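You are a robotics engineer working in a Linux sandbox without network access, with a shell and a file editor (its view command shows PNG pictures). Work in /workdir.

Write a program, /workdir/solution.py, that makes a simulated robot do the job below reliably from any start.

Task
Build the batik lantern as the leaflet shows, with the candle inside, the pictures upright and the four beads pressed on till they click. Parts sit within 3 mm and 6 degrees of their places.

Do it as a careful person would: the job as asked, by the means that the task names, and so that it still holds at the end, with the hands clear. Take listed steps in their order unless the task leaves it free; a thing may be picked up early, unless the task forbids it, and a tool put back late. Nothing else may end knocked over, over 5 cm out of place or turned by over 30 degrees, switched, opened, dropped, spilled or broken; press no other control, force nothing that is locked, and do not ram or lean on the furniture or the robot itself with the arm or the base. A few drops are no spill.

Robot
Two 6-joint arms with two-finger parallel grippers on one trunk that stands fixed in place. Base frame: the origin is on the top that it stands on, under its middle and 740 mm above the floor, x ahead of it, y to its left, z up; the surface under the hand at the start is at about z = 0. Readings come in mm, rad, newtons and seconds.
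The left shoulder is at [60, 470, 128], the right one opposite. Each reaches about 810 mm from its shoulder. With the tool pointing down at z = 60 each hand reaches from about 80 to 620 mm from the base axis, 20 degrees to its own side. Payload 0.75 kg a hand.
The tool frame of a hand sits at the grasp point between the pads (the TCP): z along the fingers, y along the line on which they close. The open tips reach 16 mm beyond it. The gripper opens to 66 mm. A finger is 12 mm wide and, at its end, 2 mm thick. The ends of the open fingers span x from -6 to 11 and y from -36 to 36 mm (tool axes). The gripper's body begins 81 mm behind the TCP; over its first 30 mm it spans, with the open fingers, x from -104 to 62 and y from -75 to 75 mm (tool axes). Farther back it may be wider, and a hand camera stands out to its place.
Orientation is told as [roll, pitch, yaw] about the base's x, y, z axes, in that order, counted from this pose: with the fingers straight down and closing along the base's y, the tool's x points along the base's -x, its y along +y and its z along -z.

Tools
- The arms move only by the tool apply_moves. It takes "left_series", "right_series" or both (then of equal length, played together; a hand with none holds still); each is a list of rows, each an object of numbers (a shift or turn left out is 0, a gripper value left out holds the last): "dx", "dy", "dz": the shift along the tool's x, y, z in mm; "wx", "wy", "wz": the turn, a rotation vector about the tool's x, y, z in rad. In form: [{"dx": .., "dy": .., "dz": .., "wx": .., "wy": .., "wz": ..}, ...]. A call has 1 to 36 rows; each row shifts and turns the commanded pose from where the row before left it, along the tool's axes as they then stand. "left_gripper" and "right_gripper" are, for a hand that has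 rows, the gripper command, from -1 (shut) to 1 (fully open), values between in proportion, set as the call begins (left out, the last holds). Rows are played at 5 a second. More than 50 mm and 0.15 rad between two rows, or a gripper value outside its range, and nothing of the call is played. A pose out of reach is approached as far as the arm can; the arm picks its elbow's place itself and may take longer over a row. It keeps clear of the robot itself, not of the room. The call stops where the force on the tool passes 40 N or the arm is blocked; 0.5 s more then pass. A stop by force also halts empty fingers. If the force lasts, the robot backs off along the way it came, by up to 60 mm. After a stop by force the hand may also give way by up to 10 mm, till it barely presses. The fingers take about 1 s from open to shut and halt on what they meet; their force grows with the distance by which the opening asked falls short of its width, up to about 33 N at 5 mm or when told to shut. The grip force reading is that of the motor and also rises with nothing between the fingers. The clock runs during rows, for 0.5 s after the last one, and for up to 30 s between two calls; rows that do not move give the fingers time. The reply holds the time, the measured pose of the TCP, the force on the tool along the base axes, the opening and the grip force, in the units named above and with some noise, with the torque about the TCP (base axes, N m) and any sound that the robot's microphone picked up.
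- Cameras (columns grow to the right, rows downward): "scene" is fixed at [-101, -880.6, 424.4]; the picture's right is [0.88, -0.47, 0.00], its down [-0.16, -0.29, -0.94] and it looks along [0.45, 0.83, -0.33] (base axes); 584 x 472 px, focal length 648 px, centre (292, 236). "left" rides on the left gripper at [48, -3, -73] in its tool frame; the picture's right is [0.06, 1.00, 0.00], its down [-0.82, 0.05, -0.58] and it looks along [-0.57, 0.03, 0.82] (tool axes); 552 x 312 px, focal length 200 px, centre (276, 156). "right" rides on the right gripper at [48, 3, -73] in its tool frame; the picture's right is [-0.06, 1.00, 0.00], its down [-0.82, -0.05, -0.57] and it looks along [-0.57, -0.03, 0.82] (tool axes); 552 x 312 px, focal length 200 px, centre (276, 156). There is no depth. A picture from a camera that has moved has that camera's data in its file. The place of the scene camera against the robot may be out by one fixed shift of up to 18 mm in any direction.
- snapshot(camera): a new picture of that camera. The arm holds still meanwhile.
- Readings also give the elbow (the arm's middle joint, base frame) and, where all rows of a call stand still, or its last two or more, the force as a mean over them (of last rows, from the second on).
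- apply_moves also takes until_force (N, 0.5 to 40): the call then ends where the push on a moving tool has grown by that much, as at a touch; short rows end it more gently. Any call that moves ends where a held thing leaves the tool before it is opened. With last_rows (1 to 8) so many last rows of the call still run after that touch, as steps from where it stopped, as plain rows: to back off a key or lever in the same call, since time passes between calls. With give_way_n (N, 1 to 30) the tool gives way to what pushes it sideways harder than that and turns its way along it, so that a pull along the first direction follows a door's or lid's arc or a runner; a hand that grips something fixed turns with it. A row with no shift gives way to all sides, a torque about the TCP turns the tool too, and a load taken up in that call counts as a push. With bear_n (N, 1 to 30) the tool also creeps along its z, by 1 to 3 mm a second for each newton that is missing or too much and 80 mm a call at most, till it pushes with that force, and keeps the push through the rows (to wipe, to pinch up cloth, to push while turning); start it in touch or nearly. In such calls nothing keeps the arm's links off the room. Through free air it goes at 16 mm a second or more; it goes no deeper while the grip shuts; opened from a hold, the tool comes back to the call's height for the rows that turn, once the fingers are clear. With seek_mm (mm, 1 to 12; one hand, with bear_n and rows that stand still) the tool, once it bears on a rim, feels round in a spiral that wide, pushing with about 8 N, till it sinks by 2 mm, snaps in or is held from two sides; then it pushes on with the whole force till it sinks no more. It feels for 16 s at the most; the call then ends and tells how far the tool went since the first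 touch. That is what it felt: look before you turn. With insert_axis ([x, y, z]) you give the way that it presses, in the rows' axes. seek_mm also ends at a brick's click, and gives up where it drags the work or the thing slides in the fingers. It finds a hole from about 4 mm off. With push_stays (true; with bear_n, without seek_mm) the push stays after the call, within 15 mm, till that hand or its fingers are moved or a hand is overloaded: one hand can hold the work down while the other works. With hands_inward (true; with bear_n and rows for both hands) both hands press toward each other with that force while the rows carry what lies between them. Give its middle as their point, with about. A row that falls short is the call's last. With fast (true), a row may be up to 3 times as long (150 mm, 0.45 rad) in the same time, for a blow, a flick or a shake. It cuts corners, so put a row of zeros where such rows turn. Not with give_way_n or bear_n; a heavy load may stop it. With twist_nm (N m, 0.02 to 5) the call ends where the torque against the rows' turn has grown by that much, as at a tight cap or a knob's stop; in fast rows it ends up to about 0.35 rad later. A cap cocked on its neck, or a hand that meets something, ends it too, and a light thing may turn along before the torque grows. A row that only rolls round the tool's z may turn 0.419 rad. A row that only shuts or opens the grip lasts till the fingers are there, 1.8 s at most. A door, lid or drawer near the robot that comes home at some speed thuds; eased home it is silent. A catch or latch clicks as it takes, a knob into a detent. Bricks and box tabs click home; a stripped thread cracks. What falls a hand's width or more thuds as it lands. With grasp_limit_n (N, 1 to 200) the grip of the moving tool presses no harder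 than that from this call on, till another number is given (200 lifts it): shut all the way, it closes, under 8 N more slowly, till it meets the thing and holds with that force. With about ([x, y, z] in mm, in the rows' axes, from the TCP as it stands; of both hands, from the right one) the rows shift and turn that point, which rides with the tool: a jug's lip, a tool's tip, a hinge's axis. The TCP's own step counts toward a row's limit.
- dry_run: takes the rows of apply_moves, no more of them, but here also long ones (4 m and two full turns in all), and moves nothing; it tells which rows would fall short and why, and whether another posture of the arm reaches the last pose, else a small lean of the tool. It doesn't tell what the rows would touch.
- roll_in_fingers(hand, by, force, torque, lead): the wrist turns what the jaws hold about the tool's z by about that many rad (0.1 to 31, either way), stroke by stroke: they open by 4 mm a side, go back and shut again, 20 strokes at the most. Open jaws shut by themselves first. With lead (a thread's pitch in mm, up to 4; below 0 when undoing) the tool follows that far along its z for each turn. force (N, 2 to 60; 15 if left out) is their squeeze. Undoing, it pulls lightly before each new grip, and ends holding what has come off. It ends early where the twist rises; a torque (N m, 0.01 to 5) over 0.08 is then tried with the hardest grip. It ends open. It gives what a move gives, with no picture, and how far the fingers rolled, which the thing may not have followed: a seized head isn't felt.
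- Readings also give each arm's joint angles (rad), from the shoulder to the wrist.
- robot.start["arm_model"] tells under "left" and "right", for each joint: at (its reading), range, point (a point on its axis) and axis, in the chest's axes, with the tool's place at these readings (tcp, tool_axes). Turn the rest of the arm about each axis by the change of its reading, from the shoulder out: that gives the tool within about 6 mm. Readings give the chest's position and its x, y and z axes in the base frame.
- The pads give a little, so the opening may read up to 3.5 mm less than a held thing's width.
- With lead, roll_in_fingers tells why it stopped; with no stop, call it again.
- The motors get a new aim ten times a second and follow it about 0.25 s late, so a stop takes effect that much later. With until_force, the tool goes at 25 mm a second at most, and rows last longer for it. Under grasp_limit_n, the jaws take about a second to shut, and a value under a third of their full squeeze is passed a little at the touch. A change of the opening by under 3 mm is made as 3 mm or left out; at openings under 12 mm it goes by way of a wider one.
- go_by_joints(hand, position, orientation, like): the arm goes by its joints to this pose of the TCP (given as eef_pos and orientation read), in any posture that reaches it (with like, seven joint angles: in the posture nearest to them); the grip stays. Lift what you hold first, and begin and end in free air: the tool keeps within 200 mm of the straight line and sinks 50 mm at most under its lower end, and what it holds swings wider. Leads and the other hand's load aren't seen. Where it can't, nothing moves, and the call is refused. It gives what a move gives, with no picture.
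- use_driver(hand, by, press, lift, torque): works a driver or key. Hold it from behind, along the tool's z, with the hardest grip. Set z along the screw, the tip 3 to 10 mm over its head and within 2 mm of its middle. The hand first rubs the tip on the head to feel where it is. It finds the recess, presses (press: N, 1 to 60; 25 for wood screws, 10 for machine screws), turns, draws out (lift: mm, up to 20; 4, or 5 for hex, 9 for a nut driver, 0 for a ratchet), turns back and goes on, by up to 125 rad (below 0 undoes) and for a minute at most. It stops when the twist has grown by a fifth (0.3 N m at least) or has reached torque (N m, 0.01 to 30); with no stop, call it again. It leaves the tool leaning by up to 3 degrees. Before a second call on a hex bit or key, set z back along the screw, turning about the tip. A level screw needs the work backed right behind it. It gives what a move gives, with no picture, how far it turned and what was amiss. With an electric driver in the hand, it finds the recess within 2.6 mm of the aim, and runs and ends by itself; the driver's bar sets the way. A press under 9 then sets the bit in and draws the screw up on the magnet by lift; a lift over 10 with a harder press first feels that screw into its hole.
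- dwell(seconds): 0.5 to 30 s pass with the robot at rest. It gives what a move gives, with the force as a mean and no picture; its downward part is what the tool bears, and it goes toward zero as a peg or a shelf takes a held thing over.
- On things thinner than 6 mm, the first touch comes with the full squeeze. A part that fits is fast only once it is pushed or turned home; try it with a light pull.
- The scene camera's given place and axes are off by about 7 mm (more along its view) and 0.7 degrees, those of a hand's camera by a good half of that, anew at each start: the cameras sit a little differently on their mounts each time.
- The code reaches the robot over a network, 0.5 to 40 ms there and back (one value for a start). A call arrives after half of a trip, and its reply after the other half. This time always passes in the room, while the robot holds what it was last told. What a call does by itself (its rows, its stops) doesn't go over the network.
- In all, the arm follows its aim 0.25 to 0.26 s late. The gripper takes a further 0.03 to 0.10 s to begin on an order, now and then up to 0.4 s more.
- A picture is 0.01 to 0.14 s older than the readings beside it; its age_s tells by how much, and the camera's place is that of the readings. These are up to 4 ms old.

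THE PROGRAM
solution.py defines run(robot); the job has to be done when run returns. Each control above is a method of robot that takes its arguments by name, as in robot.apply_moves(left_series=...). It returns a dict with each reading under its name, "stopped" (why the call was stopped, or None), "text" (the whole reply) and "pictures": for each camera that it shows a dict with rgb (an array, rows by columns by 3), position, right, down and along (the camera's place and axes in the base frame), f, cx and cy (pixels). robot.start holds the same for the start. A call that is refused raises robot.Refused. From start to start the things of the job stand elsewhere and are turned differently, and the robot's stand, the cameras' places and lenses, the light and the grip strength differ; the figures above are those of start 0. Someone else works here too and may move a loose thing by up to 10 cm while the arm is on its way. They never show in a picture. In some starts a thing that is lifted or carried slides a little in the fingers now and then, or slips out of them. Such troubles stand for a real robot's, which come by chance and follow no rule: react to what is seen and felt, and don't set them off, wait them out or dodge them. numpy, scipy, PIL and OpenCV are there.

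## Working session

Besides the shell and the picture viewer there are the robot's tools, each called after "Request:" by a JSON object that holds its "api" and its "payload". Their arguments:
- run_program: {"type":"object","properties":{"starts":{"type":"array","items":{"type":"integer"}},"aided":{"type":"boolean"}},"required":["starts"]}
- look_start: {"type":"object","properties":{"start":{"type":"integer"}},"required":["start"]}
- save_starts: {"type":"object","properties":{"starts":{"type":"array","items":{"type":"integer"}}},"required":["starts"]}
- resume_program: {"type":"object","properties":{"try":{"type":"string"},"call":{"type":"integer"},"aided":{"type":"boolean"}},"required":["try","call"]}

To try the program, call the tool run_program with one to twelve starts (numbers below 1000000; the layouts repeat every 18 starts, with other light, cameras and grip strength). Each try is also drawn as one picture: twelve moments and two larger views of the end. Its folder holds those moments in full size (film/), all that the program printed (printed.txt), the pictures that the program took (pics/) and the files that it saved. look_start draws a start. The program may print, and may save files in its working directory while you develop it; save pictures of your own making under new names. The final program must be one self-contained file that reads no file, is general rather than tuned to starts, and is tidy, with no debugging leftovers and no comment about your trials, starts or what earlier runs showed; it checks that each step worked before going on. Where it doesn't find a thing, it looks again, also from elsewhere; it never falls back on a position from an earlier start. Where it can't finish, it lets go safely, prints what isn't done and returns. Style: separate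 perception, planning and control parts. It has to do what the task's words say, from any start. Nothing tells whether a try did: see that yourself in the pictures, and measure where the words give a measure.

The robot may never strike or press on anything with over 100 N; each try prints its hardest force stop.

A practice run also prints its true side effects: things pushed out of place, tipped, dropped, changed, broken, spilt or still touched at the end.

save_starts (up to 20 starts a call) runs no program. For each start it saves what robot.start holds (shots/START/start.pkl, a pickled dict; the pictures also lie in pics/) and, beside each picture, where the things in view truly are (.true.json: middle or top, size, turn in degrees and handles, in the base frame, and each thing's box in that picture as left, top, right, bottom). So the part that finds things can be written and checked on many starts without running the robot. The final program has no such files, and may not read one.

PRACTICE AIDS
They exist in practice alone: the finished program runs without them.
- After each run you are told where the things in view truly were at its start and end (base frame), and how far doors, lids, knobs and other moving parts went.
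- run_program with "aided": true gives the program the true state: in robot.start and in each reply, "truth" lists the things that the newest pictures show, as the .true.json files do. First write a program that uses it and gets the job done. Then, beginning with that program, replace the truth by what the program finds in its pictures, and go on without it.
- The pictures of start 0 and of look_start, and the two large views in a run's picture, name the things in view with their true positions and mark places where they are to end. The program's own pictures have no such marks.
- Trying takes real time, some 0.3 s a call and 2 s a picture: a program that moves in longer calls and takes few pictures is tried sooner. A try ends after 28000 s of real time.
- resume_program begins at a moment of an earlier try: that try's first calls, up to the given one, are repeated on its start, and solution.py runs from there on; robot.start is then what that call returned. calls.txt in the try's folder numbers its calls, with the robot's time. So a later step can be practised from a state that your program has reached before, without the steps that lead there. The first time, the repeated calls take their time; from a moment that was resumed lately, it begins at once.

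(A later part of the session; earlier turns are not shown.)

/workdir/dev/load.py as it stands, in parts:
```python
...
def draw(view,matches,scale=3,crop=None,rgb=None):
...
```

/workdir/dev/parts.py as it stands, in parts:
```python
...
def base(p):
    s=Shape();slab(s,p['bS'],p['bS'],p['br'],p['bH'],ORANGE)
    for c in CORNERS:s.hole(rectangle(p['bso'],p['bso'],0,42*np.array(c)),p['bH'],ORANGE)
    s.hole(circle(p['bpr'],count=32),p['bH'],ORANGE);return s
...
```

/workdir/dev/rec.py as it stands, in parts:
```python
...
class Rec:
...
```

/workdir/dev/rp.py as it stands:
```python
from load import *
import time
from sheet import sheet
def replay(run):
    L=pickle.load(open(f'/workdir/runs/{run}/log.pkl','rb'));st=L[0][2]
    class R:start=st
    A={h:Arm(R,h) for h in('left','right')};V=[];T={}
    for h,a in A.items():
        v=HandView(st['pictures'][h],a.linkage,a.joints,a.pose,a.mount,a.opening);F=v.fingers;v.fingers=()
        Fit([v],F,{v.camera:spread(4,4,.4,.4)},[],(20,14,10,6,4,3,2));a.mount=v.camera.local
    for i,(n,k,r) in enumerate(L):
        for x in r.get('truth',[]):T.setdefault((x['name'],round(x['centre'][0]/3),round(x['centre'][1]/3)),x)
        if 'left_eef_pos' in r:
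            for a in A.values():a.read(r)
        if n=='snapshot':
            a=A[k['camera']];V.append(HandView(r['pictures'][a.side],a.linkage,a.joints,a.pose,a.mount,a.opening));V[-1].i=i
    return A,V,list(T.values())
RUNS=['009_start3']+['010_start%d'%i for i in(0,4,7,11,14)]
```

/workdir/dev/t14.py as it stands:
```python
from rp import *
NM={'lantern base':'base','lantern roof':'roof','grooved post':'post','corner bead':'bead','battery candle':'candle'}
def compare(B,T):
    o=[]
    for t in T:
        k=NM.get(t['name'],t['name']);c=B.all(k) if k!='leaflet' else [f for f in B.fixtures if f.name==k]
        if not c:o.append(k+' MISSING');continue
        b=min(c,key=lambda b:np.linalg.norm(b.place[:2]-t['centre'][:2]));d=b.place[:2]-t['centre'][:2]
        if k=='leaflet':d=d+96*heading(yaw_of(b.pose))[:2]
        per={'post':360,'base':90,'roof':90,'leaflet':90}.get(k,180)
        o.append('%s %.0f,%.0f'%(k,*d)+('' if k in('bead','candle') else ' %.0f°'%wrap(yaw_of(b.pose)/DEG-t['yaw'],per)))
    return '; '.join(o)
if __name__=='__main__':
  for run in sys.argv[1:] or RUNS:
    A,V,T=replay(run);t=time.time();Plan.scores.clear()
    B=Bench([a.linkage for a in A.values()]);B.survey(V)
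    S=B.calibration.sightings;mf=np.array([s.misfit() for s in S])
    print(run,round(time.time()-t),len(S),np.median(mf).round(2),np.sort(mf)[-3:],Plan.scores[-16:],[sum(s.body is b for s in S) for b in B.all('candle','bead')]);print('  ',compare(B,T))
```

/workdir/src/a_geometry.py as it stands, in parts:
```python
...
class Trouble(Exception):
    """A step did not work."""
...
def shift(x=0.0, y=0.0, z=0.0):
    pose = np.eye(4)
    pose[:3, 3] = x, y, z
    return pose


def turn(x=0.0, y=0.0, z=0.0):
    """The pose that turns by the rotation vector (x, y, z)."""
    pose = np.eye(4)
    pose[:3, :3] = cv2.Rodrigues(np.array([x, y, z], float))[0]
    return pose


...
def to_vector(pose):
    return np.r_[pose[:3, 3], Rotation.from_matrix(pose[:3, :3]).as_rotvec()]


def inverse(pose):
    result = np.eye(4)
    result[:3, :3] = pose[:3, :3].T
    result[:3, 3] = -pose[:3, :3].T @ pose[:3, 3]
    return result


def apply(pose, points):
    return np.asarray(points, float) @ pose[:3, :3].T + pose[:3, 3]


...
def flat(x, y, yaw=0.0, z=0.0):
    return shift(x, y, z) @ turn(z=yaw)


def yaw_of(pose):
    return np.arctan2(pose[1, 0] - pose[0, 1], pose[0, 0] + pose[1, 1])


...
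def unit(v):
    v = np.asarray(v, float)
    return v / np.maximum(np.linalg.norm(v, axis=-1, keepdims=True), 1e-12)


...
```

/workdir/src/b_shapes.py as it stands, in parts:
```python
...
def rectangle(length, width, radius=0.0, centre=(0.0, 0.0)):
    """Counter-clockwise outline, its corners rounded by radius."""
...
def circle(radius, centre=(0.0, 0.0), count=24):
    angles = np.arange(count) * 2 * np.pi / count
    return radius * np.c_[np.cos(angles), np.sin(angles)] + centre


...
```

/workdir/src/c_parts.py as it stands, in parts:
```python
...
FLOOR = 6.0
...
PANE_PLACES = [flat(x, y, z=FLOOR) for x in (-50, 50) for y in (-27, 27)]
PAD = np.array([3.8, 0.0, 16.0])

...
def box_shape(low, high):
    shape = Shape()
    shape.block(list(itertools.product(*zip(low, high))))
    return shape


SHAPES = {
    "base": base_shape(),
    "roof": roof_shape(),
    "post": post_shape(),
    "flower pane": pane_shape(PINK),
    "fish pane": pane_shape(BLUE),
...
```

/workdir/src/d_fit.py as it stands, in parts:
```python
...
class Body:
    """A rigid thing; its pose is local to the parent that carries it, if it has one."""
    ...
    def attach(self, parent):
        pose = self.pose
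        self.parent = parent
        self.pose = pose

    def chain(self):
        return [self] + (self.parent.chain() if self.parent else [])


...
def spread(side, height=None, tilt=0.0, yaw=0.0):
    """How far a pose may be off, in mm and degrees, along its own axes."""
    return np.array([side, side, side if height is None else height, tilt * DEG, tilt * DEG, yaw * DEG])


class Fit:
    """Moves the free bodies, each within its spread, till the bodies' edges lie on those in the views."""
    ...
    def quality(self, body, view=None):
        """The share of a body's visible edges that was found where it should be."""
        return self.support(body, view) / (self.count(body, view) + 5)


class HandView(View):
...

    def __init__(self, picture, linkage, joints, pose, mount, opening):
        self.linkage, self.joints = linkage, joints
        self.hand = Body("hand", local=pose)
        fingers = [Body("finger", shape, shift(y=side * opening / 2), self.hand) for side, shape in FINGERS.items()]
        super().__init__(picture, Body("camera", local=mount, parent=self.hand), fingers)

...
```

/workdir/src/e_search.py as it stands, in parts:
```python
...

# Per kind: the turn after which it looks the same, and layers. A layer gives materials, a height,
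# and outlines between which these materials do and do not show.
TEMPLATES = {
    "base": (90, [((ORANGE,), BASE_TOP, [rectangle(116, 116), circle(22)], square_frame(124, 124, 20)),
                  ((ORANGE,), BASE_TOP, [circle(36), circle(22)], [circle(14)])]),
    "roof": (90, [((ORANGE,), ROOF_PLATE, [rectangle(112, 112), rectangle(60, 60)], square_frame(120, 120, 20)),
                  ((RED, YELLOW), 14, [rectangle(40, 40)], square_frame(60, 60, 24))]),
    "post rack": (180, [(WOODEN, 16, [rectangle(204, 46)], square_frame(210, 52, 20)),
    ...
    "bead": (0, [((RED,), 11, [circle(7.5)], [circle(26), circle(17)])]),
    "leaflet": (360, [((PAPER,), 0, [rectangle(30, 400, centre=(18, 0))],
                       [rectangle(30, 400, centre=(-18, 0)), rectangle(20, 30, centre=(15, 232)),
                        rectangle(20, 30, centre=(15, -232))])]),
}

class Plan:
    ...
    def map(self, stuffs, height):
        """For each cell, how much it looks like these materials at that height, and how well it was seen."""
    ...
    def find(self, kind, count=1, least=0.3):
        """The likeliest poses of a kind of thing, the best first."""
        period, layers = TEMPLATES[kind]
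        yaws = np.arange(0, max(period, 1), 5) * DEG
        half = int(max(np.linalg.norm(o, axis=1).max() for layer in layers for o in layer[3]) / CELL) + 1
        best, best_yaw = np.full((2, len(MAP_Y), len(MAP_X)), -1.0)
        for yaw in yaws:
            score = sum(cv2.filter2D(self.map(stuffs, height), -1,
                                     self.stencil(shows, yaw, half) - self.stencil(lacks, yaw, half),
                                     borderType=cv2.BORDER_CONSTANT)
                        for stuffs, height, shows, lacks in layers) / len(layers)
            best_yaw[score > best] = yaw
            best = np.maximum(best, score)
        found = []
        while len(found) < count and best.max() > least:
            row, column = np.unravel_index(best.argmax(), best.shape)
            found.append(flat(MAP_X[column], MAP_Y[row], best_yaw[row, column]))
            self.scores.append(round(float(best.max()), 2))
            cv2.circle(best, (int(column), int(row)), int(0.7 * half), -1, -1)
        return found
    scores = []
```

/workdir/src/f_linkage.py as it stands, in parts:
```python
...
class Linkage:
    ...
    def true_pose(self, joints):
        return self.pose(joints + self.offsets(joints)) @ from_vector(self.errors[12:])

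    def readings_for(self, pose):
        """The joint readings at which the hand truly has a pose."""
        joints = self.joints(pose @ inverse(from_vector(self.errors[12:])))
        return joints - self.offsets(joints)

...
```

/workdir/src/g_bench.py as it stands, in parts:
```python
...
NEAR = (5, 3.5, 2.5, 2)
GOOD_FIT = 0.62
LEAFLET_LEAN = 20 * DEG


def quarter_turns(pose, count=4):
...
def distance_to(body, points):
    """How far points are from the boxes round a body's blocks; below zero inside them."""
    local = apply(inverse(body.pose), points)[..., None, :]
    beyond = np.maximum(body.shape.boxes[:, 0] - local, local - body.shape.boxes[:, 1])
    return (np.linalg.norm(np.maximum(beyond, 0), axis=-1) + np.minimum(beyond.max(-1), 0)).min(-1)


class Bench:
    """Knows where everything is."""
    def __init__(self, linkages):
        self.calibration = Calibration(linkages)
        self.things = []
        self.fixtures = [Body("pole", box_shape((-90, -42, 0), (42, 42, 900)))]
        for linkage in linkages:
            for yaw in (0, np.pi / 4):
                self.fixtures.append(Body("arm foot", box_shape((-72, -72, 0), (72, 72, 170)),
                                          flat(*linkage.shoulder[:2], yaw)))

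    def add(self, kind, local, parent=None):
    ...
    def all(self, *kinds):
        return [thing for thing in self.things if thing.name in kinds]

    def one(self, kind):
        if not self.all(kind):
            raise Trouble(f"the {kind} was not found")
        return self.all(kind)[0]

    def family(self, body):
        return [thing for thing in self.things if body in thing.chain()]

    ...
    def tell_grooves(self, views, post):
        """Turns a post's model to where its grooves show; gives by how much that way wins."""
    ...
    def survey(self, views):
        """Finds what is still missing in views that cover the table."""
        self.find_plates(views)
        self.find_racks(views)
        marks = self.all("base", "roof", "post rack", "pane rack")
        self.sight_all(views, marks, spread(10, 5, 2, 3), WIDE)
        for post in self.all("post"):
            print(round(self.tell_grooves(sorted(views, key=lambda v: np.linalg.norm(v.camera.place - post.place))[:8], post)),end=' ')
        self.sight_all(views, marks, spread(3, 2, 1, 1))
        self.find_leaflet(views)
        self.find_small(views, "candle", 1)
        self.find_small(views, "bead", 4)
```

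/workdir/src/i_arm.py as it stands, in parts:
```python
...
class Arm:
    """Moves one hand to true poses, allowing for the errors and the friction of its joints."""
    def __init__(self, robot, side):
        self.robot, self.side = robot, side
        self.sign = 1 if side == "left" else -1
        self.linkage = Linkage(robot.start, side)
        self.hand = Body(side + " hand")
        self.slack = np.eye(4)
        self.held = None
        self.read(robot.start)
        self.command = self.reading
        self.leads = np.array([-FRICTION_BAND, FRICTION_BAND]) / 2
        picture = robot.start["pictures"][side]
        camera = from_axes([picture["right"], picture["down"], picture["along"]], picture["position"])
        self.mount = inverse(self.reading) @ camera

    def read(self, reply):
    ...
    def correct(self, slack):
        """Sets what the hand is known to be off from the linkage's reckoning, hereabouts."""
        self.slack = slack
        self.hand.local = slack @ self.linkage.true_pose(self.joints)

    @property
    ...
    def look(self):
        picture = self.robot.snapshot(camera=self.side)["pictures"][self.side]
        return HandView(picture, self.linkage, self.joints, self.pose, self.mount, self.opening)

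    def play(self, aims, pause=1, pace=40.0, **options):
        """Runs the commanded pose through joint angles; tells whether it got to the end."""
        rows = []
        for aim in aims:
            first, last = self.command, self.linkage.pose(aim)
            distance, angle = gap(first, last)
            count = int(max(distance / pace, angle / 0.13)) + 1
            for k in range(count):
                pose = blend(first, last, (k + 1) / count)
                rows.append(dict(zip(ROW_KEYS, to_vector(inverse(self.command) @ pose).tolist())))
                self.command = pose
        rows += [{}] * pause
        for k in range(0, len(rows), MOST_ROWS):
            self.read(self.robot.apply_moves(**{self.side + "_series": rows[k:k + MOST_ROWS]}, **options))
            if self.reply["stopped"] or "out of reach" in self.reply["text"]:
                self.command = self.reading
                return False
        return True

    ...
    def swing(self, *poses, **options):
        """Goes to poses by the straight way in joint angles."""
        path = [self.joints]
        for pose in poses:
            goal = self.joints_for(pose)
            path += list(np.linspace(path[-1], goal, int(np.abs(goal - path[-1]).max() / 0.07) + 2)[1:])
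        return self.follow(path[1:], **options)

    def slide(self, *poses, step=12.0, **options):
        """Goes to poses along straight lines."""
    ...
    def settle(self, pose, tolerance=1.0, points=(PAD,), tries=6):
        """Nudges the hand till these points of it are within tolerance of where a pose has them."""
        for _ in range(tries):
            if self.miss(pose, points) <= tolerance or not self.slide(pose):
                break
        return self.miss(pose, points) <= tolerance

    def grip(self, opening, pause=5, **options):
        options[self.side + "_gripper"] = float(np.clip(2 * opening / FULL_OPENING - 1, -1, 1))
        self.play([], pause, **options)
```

View /workdir/v/a.png

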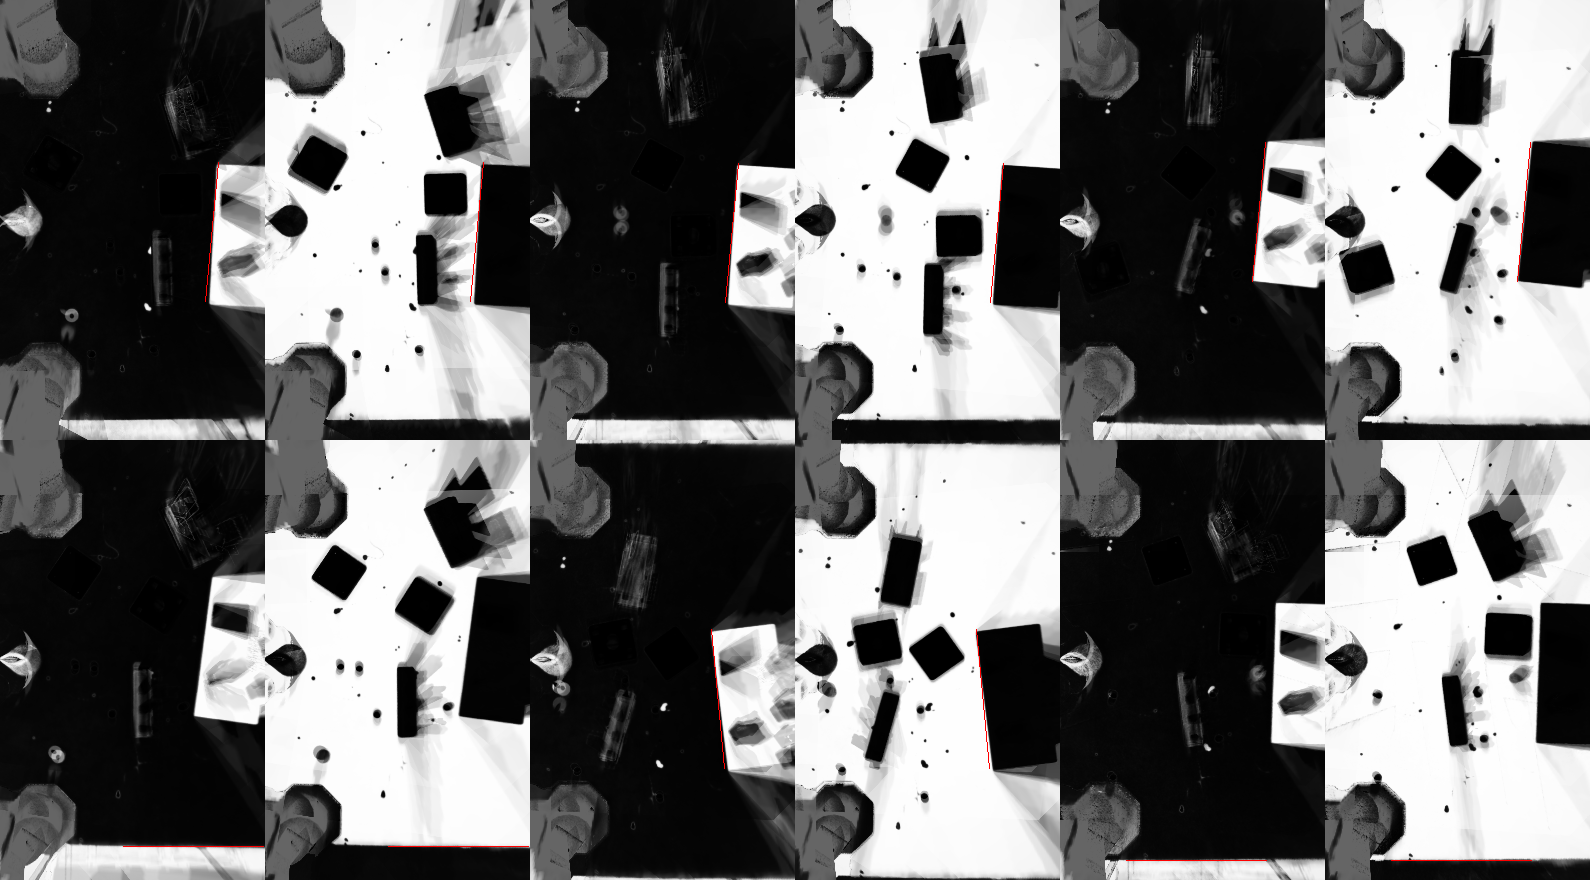

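```bash
cd /workdir; python - <<'E'
s=open('src/e_search.py').read()
s=s.replace('''    "leaflet": (360, [((PAPER,), 0, [rectangle(30, 400, centre=(18, 0))],
                       [rectangle(30, 400, centre=(-18, 0)), rectangle(20, 30, centre=(15, 232)),
                        rectangle(20, 30, centre=(15, -232))])]),
''','''    "leaflet": (70, [((PAPER,), 0, [rectangle(30, 400, centre=(18, 0))], [rectangle(30, 400, centre=(-18, 0))]),
                     ((TABLE,), 0, [rectangle(20, 30, centre=(15, y)) for y in (-232, 232)],
                      [rectangle(20, 30, centre=(15, y)) for y in (-190, 190)])]),
''').replace('the turn after which it looks the same','the range of turns to try').replace('''        period, layers = TEMPLATES[kind]
        yaws = np.arange(0, max(period, 1), 5) * DEG
''','''        span, layers = TEMPLATES[kind]
        yaws = np.arange(-span / 2, span / 2 + 1, 5) * DEG
''').replace('''            self.scores.append(round(float(best.max()), 2))
''','').replace('    scores = []\n','')
open('src/e_search.py','w').write(s)
s=open('src/g_bench.py').read()
s=s.replace('''        for linkage in linkages:
            for yaw in (0, np.pi / 4):
                self.fixtures.append(Body("arm foot", box_shape((-72, -72, 0), (72, 72, 170)),
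                                          flat(*linkage.shoulder[:2], yaw)))
''','''        for linkage, yaw, (radius, height) in itertools.product(linkages, np.arange(4) * np.pi / 4, ARM_FOOT):
            self.fixtures.append(Body("arm foot", box_shape((-radius, -0.4 * radius, 0), (radius, 0.4 * radius, height)),
                                      flat(*linkage.shoulder[:2], yaw)))
''').replace('LEAFLET_LEAN = 20 * DEG\n','LEAFLET_LEAN = 20 * DEG\nARM_FOOT = ((102, 20), (62, 175))\n')
s=s.replace("print(round(self.tell_grooves(sorted(views, key=lambda v: np.linalg.norm(v.camera.place - post.place))[:8], post)),end=' ')","self.tell_grooves(sorted(views, key=lambda v: np.linalg.norm(v.camera.place - post.place))[:6], post)")
open('src/g_bench.py','w').write(s)
s=open('src/d_fit.py').read()
s=s.replace('''    def __init__(self, picture, linkage, joints, pose, mount, opening):
        self.linkage, self.joints = linkage, joints
        self.hand = Body("hand", local=pose)
''','''    def __init__(self, picture, linkage, joints, hand, mount, opening):
        self.linkage, self.joints, self.hand = linkage, joints, hand
''')
open('src/d_fit.py','w').write(s)
s=open('src/i_arm.py').read()
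s=s.replace('''        self.hand = Body(side + " hand")
        self.slack = np.eye(4)
''','''        self.seat = Body("seat", local=shift(*PAD))
        self.slack = np.eye(4)
''').replace('''        self.hand.local = slack @ self.linkage.true_pose(self.joints)
''','''        self.hand = self.seat.parent = Body("hand", local=slack @ self.linkage.true_pose(self.joints))
''').replace('self.joints, self.pose, self.mount','self.joints, self.hand, self.mount')
s=s.replace('''    def play(self,''','''    def find_mount(self):
        """Measures how the camera sits on the hand from where the fingers show."""
        view = self.look()
        fingers, view.fingers = view.fingers, []
        fit = Fit([view], fingers, {view.camera: spread(4, 4, 0.4, 0.4)}, [], (24, 18, 14, 10, 6, 4, 3, 2))
        if min(map(fit.quality, fingers)) < 0.8:
            return False
        self.mount = view.camera.local
        return True

    def play(self,''')
open('src/i_arm.py','w').write(s)
s=open('src/c_parts.py').read()
s=s.replace('PAD = np.array([3.8, 0.0, 16.0])','PAD = np.array([3.8, 0.0, 12.0])')
open('src/c_parts.py','w').write(s)
s=open('dev/rp.py').read()
s=s.replace('a.joints,a.pose,a.mount','a.joints,a.hand,a.mount')
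open('dev/rp.py','w').write(s)
E
sed -i 's/;Plan.scores.clear()//; s/Plan.scores\[-16:\],//' dev/t14.py
cat > src/h_plan.py <<'E'

# ======================================================================================
# Planning
# ======================================================================================

ROOM = 22.0


def hand_pose(point, yaw=0.0, tilt=0.0):
    """The hand with its pads at a point; it looks along the yaw, and tilt swings its tips that way."""
    return shift(*point) @ turn(z=yaw) @ turn(y=-tilt) @ TOOL_DOWN @ shift(*-PAD)


@functools.cache
def hand_points(opening):
    """Points on the outside of the hand, in the tool's axes."""
    points = []
    for z in (16, 10, 3, -5, -14, -24, -34, -44, -56, -68):
        back, front = max(-7 + 0.363 * z, -27), 12 - 0.2 * z + 10 * (z < -40)
        inner, outer = 1.5 - 0.1 * z, min(8.9 - 0.45 * z, 33)
        points += [(x, side * (opening / 2 + y), z) for x in np.linspace(back, front, 4)
                   for y in (inner, outer) for side in (1, -1)]
    points += [(x, y, -81) for x in np.linspace(-104, 62, 13) for y in np.linspace(-75, 75, 12)]
    points += [(x, y, -66) for x in (36, 60) for y in (-14, 0, 14)]
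    points += [(x, y, z) for x in (-104, -20, 62) for y in (-75, 0, 75) for z in (-110, -150)]
    points += [(x, y, z) for x, y in circle(55, count=8) for z in (-190, -235)]
    return np.array(points)


def box_points(shape):
    """Points all through the boxes round a shape."""
    grids = [itertools.product(*[np.linspace(a, b, int((b - a) / 14) + 2) for a, b in zip(*box)]) for box in shape.boxes]
    return np.array([point for grid in grids for point in grid])


def clearance(points, obstacles):
    low, high = points.min(0), points.max(0)
    least = 60.0
    for body in obstacles:
        middle = apply(body.pose, body.shape.boxes.mean((0, 1)))
        radius = np.linalg.norm(np.ptp(body.shape.boxes, axis=(0, 1)))
        if np.linalg.norm(middle - np.clip(middle, low, high)) < radius + least:
            least = min(least, distance_to(body, points).min())
    return least


def joint_room(joints):
    return np.minimum(joints - JOINT_LOW, JOINT_HIGH - joints).min()


def strain(linkage, poses):
    """How awkward poses are for an arm: nothing for easy ones, infinite out of reach."""
    worst = 0.0
    for pose in poses:
        joints = linkage.readings_for(pose)
        if joint_room(joints) < 0:
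            return np.inf
        worst = max(worst, 8 * max(0.6 - joints[2], 0) ** 2 + 8 * max(0.25 - joint_room(joints), 0)
                    + 3 * max(0.6 - joints[4], 0))
    return worst


def raised(linkage, pose, height):
    """A pose lifted to a height and, where that is out of reach, drawn toward the shoulder."""
    pose = shift(z=max(height - pose[2, 3], 0)) @ pose
    inward = unit((linkage.shoulder - pose[:3, 3]) * (1, 1, 0))
    for _ in range(40):
        if linkage.readings_for(pose)[2] > 0.25:
            break
        pose = shift(*6 * inward) @ pose
    return pose


def route(linkage, first, last, points, obstacles):
    """The lowest poses between two by which these points of the hand pass all obstacles."""
    def room_at(pose):
        world = apply(pose, points)
        return min(clearance(world, obstacles), world[:, 2].min())

    ends = [(pose, room_at(pose)) for pose in (first, last)]
    best = -np.inf, []
    low, high = sorted((first[2, 3], last[2, 3]))
    for height in [None, *np.arange(high, max(high, 330) + 1, 25)]:
        vias = [] if height is None else [raised(linkage, pose, height) for pose in (first, last)]
        stops = [linkage.readings_for(pose) for pose in (first, *vias, last)]
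        if min(map(joint_room, stops[1:])) < 0:
            continue
        spare = np.inf
        for a, b in zip(stops, stops[1:]):
            for joints in np.linspace(a, b, int(np.abs(b - a).max() / 0.05) + 2)[1:]:
                pose = linkage.true_pose(joints)
                needed = min([ROOM] + [room - 2 + 0.15 * np.linalg.norm(pose[:2, 3] - end[:2, 3])
                                       + 15 * gap(pose, end)[1] for end, room in ends])
                spare = min(spare, room_at(pose) - needed)
                if spare < best[0]:
                    break
        if spare >= 0:
            return vias
        best = max(best, (spare, vias), key=lambda option: option[0])
    if best[0] < -14:
        raise Trouble("there is no free way for the arm")
    return best[1]
E
cat > src/j_job.py <<'E'

# ======================================================================================
# The job
# ======================================================================================

# Places of the left hand (the right one mirrors them), with its yaw and tilt in degrees.
REST = (270, 440, 280, -90, 0)
SURVEY = [REST, (270, 300, 280, -90, 3), (250, 190, 260, -90, 12), (240, 150, 240, -80, 26), (170, 210, 280, 0, -14),
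          (210, 210, 290, 0, -3), (290, 200, 290, 0, 2), (330, 190, 280, 0, 12), (310, 300, 260, 40, 10)]
HAND_LEEWAY = spread(1.5, 1.5, 0.4, 0.4)
SEAT_LEEWAY = np.array([3, 0.5, 3, 1 * DEG, 4 * DEG, 1.5 * DEG])


def mirrored(arm, x, y, z, yaw, tilt):
    return hand_pose((x, arm.sign * y, z), arm.sign * yaw * DEG, tilt * DEG)


class Job:
    def __init__(self, robot):
        self.arms = [Arm(robot, "left"), Arm(robot, "right")]
        self.bench = Bench([arm.linkage for arm in self.arms])

    def survey(self):
        for arm in self.arms:
            arm.slide(raised(arm.linkage, arm.pose, 280))
            arm.swing(mirrored(arm, *REST))
        views = []
        for arm in self.arms:
            mounted = False
            for place in SURVEY:
                arm.swing(mirrored(arm, *place), pause=4)
                mounted = mounted or arm.find_mount()
                views.append(arm.look())
            for view in views:
                if view.linkage is arm.linkage:
                    view.camera.local = arm.mount
            arm.swing(mirrored(arm, *REST))
        self.bench.survey(views)
        for arm in self.arms:
            arm.correct(np.eye(4))

    def obstacles(self, *spared):
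        return [body for body in self.bench.things + self.bench.fixtures if not set(body.chain()) & set(spared)]

    def travel(self, arm, goal, **options):
        points = hand_points(round(arm.opening))
        if arm.held:
            points = np.vstack([points, apply(inverse(arm.pose) @ arm.held.pose, box_points(arm.held.shape))])
        arm.correct(np.eye(4))
        vias = route(arm.linkage, arm.pose, goal, points, self.obstacles(arm.held))
        if not arm.swing(*vias, goal, **options):
            raise Trouble("the arm was stopped on its way: " + str(arm.reply["stopped"]))

    def observe(self, arm, bodies, free, reaches=NEAR):
        """Takes a picture and brings the hand, what it holds and the free things into line with it."""
        view = arm.look()
        reckoned = arm.linkage.true_pose(arm.joints)
        free = {view.hand: HAND_LEEWAY, **free}
        if arm.held:
            free, bodies = {arm.seat: SEAT_LEEWAY, **free}, [arm.held, *bodies]
        fit = Fit([view], bodies, free, self.bench.things, reaches, {view.hand: reckoned})
        arm.correct(view.hand.local @ inverse(reckoned))
        return fit
E
cat > dev/ck.py <<'E'
"""dev-only: checkpoints for resume_program"""
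import pickle,sys,numpy as np,cv2,os
import load
from load import *
from rec import Rec
class Pk(pickle.Pickler):
    def persistent_id(s,o):
        if isinstance(o,Rec):return 'robot'
        for k,v in load.SHAPES.items():
            if o is v:return k
class Un(pickle.Unpickler):
    def persistent_load(s,k):return s.robot if k=='robot' else load.SHAPES[k]
def save(robot,name,*state):
    for a in state[0].arms:a.reply={k:v for k,v in a.reply.items() if k!='pictures'}
    Pk(open(f'ck_{name}.pkl','wb')).dump((robot.n,state));print('CHECKPOINT',name,'call',robot.n)
def restore(robot,path):
    u=Un(open(path,'rb'));u.robot=robot;n,state=u.load();robot.n=n;return state
def V(T):
    v=to_vector(T);return np.r_[v[:3],v[3:]/DEG].round(2)
N=[0]
def show(fit,tag,crop=None,scale=2):
    v=fit.matches[0].view;N[0]+=1;cv2.imwrite('o%03d_%s.png'%(N[0],tag),draw(v,fit.matches,scale,crop))
E
cat > solution.py <<'E'
import sys
sys.path.insert(0,'/workdir/dev')
from ck import *
def run(robot):
    robot=Rec(robot)
    try: go(robot)
    finally: robot.save()
def go(robot):
    J=Job(robot);J.survey();save(robot,'survey',J);B=J.bench;a=J.arms[0];base=B.one('base')
    post=B.all('post')[0];post=max(B.all('post'),key=lambda p:p.place[1])
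    G=min([hand_pose((0,0,75),k*np.pi/2) for k in range(4)],key=lambda g:abs(yaw_of(post.pose@g@TOOL_DOWN)))
    J.travel(a,shift(z=85)@post.pose@G,pause=4)
    rack=B.one('post rack')
    f=J.observe(a,B.family(rack),{rack:spread(3,0,0,1.5),post:spread(.3,.2,.5,.7)});show(f,'pre');print('pre',f.quality(post),V(a.slack))
    a.grip(36);a.settle(shift(z=50)@post.pose@G,1.5)
    f=J.observe(a,B.family(rack),{rack:spread(3,0,0,1.5),post:spread(.3,.2,.5,.7)});show(f,'pre');print('pre',f.quality(post),V(a.slack))
    T=post.pose@G
    for i in range(3):a.slide(T);print(V(inverse(T)@a.pose))
    a.grip(0,7);print('gripped',a.opening,a.reply['left_grasp_force'],V(inverse(T)@a.pose))
    a.held=post;post.attach(a.seat);S0=a.seat.local
    f=J.observe(a,B.family(rack),{rack:spread(1,0,0,.5)});show(f,'grip');print('seat',f.quality(post),V(inverse(S0)@a.seat.local))
    a.slide(shift(z=40)@a.pose,step=6,pace=8)
    f=J.observe(a,B.family(rack),{rack:spread(1,0,0,.5)});show(f,'lift');print('seat',f.quality(post),V(inverse(S0)@a.seat.local))
    save(robot,'lifted',J)
    G=inverse(post.pose)@a.pose
    tg=[base.pose@turn(z=k*np.pi/2)@shift(-42,-42,FLOOR) for k in range(4)]
    for t in tg:print(t[:2,3],round(yaw_of(t@G@TOOL_DOWN)/DEG),strain(a.linkage,[shift(z=40)@t@G]))
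    k=int(np.argmin([strain(a.linkage,[shift(z=40)@t@G]) for t in tg]));place=turn(z=k*np.pi/2)@shift(-42,-42,FLOOR)
    J.travel(a,shift(z=40)@base.pose@place@G,pause=4)
    for h in(40,20,16,16):
        if h<40:
            T=shift(z=h)@base.pose@place@inverse(post.pose)@a.pose
            for i in range(4):a.slide(T);print('   ',V(inverse(base.pose@place)@post.pose))
        f=J.observe(a,[base],{base:spread(3,0,0,1.5)});show(f,'hover');print(h,round(f.quality(post),2),round(f.quality(base),2),V(inverse(base.pose@place)@post.pose),V(inverse(S0)@a.seat.local))
    save(robot,'hover',J,place)
    r=J.arms[1];p=post.place
    J.travel(r,hand_pose(p+[-20,-130,60],np.pi/2-.15,62*DEG),pause=4);r.look()
    J.travel(r,mirrored(r,*REST))
E
cd dev; python t14.py 010_start7 010_start14 | cut -c1-400 | grep -o 'leaflet.*\|^0.*'
```

```text
010_start7 32 75 0.94 [2.59 2.59 2.77] [6, 6, 6, 6, 5]
010_start14 33 78 0.97 [1.93 2.45 2.54] [12, 4, 2, 8, 5]
leaflet MISSING/workdir/src/e_search.py:62: RuntimeWarning: invalid value encountered in divide
  return image.astype(np.float32) / image.sum()
```

Request:
{"api": "run_program", "payload": {"starts": [1], "aided": true}}

```text
start 1: the program crashed; ended at 167 s after 77 calls; force stops 1, the hardest at 41 N; side effects: batik lantern post is still touched; picture: runs/011_start1/film.png
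truly, at the start (base frame, mm): lantern base middle [208.0, -10.0, 9.0], turned -175.0 degrees; battery candle middle [411.0, 285.0, 25.0], turned -9.0 degrees; grooved post middle [317.0, 269.0, 72.0], turned -88.0 degrees; grooved post middle [319.0, 214.0, 72.0], turned 2.0 degrees; grooved post middle [322.0, 159.0, 72.0], turned -88.0 degrees; grooved post middle [324.0, 104.0, 72.0], turned -178.0 degrees; flower pane middle [302.0, -249.0, 58.0], turned -105.0 degrees; flower pane middle [328.0, -360.0, 58.0], turned -105.0 degrees; fish pane middle [276.0, -346.0, 58.0], turned -105.0 degrees; fish pane middle [354.0, -263.0, 58.0], turned -105.0 degrees; lantern roof middle [106.0, -217.0, 22.0], turned 79.0 degrees; corner bead middle [260.0, 94.0, 9.0], turned -150.0 degrees; corner bead middle [202.0, 286.0, 9.0], turned 179.0 degrees; corner bead middle [459.0, -36.0, 9.0], turned -70.0 degrees; corner bead middle [387.0, -97.0, 9.0], turned 166.0 degrees; post rack middle [321.0, 186.0, 8.0], turned -88.0 degrees
truly, at the end (base frame, mm): lantern base middle [208.0, -10.0, 9.0], turned -175.0 degrees; battery candle middle [411.0, 285.0, 25.0], turned -9.0 degrees; grooved post middle [252.0, 48.0, 84.0], turned -176.0 degrees; grooved post middle [319.0, 214.0, 72.0], turned 2.0 degrees; grooved post middle [322.0, 159.0, 72.0], turned -88.0 degrees; grooved post middle [324.0, 104.0, 72.0], turned -178.0 degrees; flower pane middle [302.0, -249.0, 58.0], turned -105.0 degrees; flower pane middle [328.0, -360.0, 58.0], turned -105.0 degrees; fish pane middle [276.0, -346.0, 58.0], turned -105.0 degrees; fish pane middle [354.0, -263.0, 58.0], turned -105.0 degrees; lantern roof middle [106.0, -217.0, 22.0], turned 79.0 degrees; corner bead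 middle [260.0, 94.0, 9.0], turned -150.0 degrees; corner bead middle [202.0, 286.0, 9.0], turned 179.0 degrees; corner bead middle [459.0, -36.0, 9.0], turned -70.0 degrees; corner bead middle [387.0, -97.0, 9.0], turned 166.0 degrees; post rack middle [321.0, 186.0, 8.0], turned -88.0 degrees
/workdir/src/e_search.py:62: RuntimeWarning: invalid value encountered in divide
  return image.astype(np.float32) / image.sum()
CHECKPOINT survey call 47
pre 0.8736839988014915 [ 0.2   0.19 -0.27  0.05 -0.06 -0.  ]
pre 0.8341840378781582 [-0.03 -0.14  0.27 -0.03  0.03  0.01]
[-1.09 -0.11 -1.99 -0.16 -0.29 -0.07]
[ 0.38  0.1   0.31  0.2   0.17 -0.01]
[ 0.16  0.49  0.7   0.09  0.18 -0.01]
gripped 19.1 31.9 [-0.48  0.86  0.47 -0.09  0.13 -0.01]
seat 0.6550481712004267 [-0.36  0.96 -0.18  0.5  -0.   -0.03]
seat 0.673752237182153 [-0.52  0.98 -0.22  0.47 -0.23 -0.1 ]
CHECKPOINT lifted call 59
[169.23 -52.94] 95 inf
[252.91 -45.65] -175 0.018206069530947923
[245.62  38.04] -85 0.0
[161.93  30.74] 5 0.0
40 0.69 0.94 [ 2.8  -0.52 36.65 -0.78  0.53 -0.02] [-0.53  0.97 -0.24  0.43 -0.25 -0.04]
    [-1.5  -0.32 22.61  0.19 -0.1   0.31]
    [-3.41 -0.52 21.8   0.22  0.41  0.12]
    [-0.84  0.51 21.98  0.18  0.3   0.01]
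    [ 1.25  0.48 20.47  0.2  -0.28  0.12]
20 0.73 0.97 [ 1.19  0.27 20.63  0.2  -0.27 -0.03] [-0.52  0.96 -0.23  0.4  -0.25 -0.02]
    [ 1.02  1.37 17.61  0.31 -0.27 -0.06]
    [-0.4   0.23 15.77  0.01 -0.12 -0.17]
    [-1.42 -0.55 14.38 -0.09  0.4   0.27]
    [-0.96 -0.4  16.16 -0.1   0.28 -0.06]
16 0.72 0.97 [-1.04 -0.28 16.08 -0.1   0.29 -0.1 ] [-0.55  0.96 -0.25  0.36 -0.29  0.  ]
    [ 0.45  0.26 16.33  0.15 -0.34 -0.1 ]
    [-0.53 -0.62 16.12 -0.09 -0.   -0.09]
    [ 0.89 -0.6  15.53 -0.2  -0.   -0.09]
    [ 0.68  0.94 16.2   0.15  0.01 -0.11]
16 0.71 0.97 [ 0.49  0.88 16.19  0.12  0.18  0.03] [-0.51  0.97 -0.25  0.33 -0.25 -0.05]
CHECKPOINT hover call 76
Traceback (most recent call last):
  File "solution.py", line 6, in run
    try: go(robot)
         ~~^^^^^^^
  File "solution.py", line 37, in go
    J.travel(r,hand_pose(p+[-20,-130,60],np.pi/2-.15,62*DEG),pause=4);r.look()
    ~~~~~~~~^^^^^^^^^^^^^^^^^^^^^^^^^^^^^^^^^^^^^^^^^^^^^^^^^^^^^^^^^
  File "/workdir/src/j_job.py", line 52, in travel
    raise Trouble("the arm was stopped on its way: " + str(arm.reply["stopped"]))
load.Trouble: the arm was stopped on its way: stopped in row 34 (right hand): the force on the tool passed its limit at 41 N (the readings are from after the stop) (hand on the other arm); the commanded pose is now the measured one
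```

```bash
cd /workdir && ls && ls runs && wc -l src/*.py dev/*.py && cat solution.py
```

```text
dev
pics
runs
shots
solution.py
src
start0
v
002_start1
003_start2
004_start2
005_start9
006_start1
007_start17
008_start17
009_start3
010_start0
010_start11
010_start14
010_start4
010_start7
011_start1
   94 src/a_geometry.py
   79 src/b_shapes.py
  122 src/c_parts.py
  300 src/d_fit.py
   82 src/e_search.py
  137 src/f_linkage.py
  162 src/g_bench.py
  102 src/h_plan.py
  134 src/i_arm.py
   63 src/j_job.py
   40 dev/calib.py
   22 dev/ck.py
   26 dev/layouts.py
   20 dev/load.py
   71 dev/parts.py
   11 dev/rec.py
   18 dev/rp.py
   16 dev/sheet.py
   35 dev/t1.py
   26 dev/t10.py
   30 dev/t11.py
   16 dev/t12.py
   10 dev/t13.py
   18 dev/t14.py
   12 dev/t15.py
   25 dev/t2.py
   22 dev/t3.py
   26 dev/t4.py
   14 dev/t5.py
   37 dev/t6.py
   20 dev/t7.py
   49 dev/t8.py
   54 dev/t9.py
   86 dev/xlib.py
 1979 total
import sys
sys.path.insert(0,'/workdir/dev')
from ck import *
def run(robot):
    robot=Rec(robot)
    try: go(robot)
    finally: robot.save()
def go(robot):
    J=Job(robot);J.survey();save(robot,'survey',J);B=J.bench;a=J.arms[0];base=B.one('base')
    post=B.all('post')[0];post=max(B.all('post'),key=lambda p:p.place[1])
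    G=min([hand_pose((0,0,75),k*np.pi/2) for k in range(4)],key=lambda g:abs(yaw_of(post.pose@g@TOOL_DOWN)))
    J.travel(a,shift(z=85)@post.pose@G,pause=4)
    rack=B.one('post rack')
    f=J.observe(a,B.family(rack),{rack:spread(3,0,0,1.5),post:spread(.3,.2,.5,.7)});show(f,'pre');print('pre',f.quality(post),V(a.slack))
    a.grip(36);a.settle(shift(z=50)@post.pose@G,1.5)
    f=J.observe(a,B.family(rack),{rack:spread(3,0,0,1.5),post:spread(.3,.2,.5,.7)});show(f,'pre');print('pre',f.quality(post),V(a.slack))
    T=post.pose@G
    for i in range(3):a.slide(T);print(V(inverse(T)@a.pose))
    a.grip(0,7);print('gripped',a.opening,a.reply['left_grasp_force'],V(inverse(T)@a.pose))
    a.held=post;post.attach(a.seat);S0=a.seat.local
    f=J.observe(a,B.family(rack),{rack:spread(1,0,0,.5)});show(f,'grip');print('seat',f.quality(post),V(inverse(S0)@a.seat.local))
    a.slide(shift(z=40)@a.pose,step=6,pace=8)
    f=J.observe(a,B.family(rack),{rack:spread(1,0,0,.5)});show(f,'lift');print('seat',f.quality(post),V(inverse(S0)@a.seat.local))
    save(robot,'lifted',J)
    G=inverse(post.pose)@a.pose
    tg=[base.pose@turn(z=k*np.pi/2)@shift(-42,-42,FLOOR) for k in range(4)]
    for t in tg:print(t[:2,3],round(yaw_of(t@G@TOOL_DOWN)/DEG),strain(a.linkage,[shift(z=40)@t@G]))
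    k=int(np.argmin([strain(a.linkage,[shift(z=40)@t@G]) for t in tg]));place=turn(z=k*np.pi/2)@shift(-42,-42,FLOOR)
    J.travel(a,shift(z=40)@base.pose@place@G,pause=4)
    for h in(40,20,16,16):
        if h<40:
            T=shift(z=h)@base.pose@place@inverse(post.pose)@a.pose
            for i in range(4):a.slide(T);print('   ',V(inverse(base.pose@place)@post.pose))
        f=J.observe(a,[base],{base:spread(3,0,0,1.5)});show(f,'hover');print(h,round(f.quality(post),2),round(f.quality(base),2),V(inverse(base.pose@place)@post.pose),V(inverse(S0)@a.seat.local))
    save(robot,'hover',J,place)
    r=J.arms[1];p=post.place
    J.travel(r,hand_pose(p+[-20,-130,60],np.pi/2-.15,62*DEG),pause=4);r.look()
    J.travel(r,mirrored(r,*REST))
```

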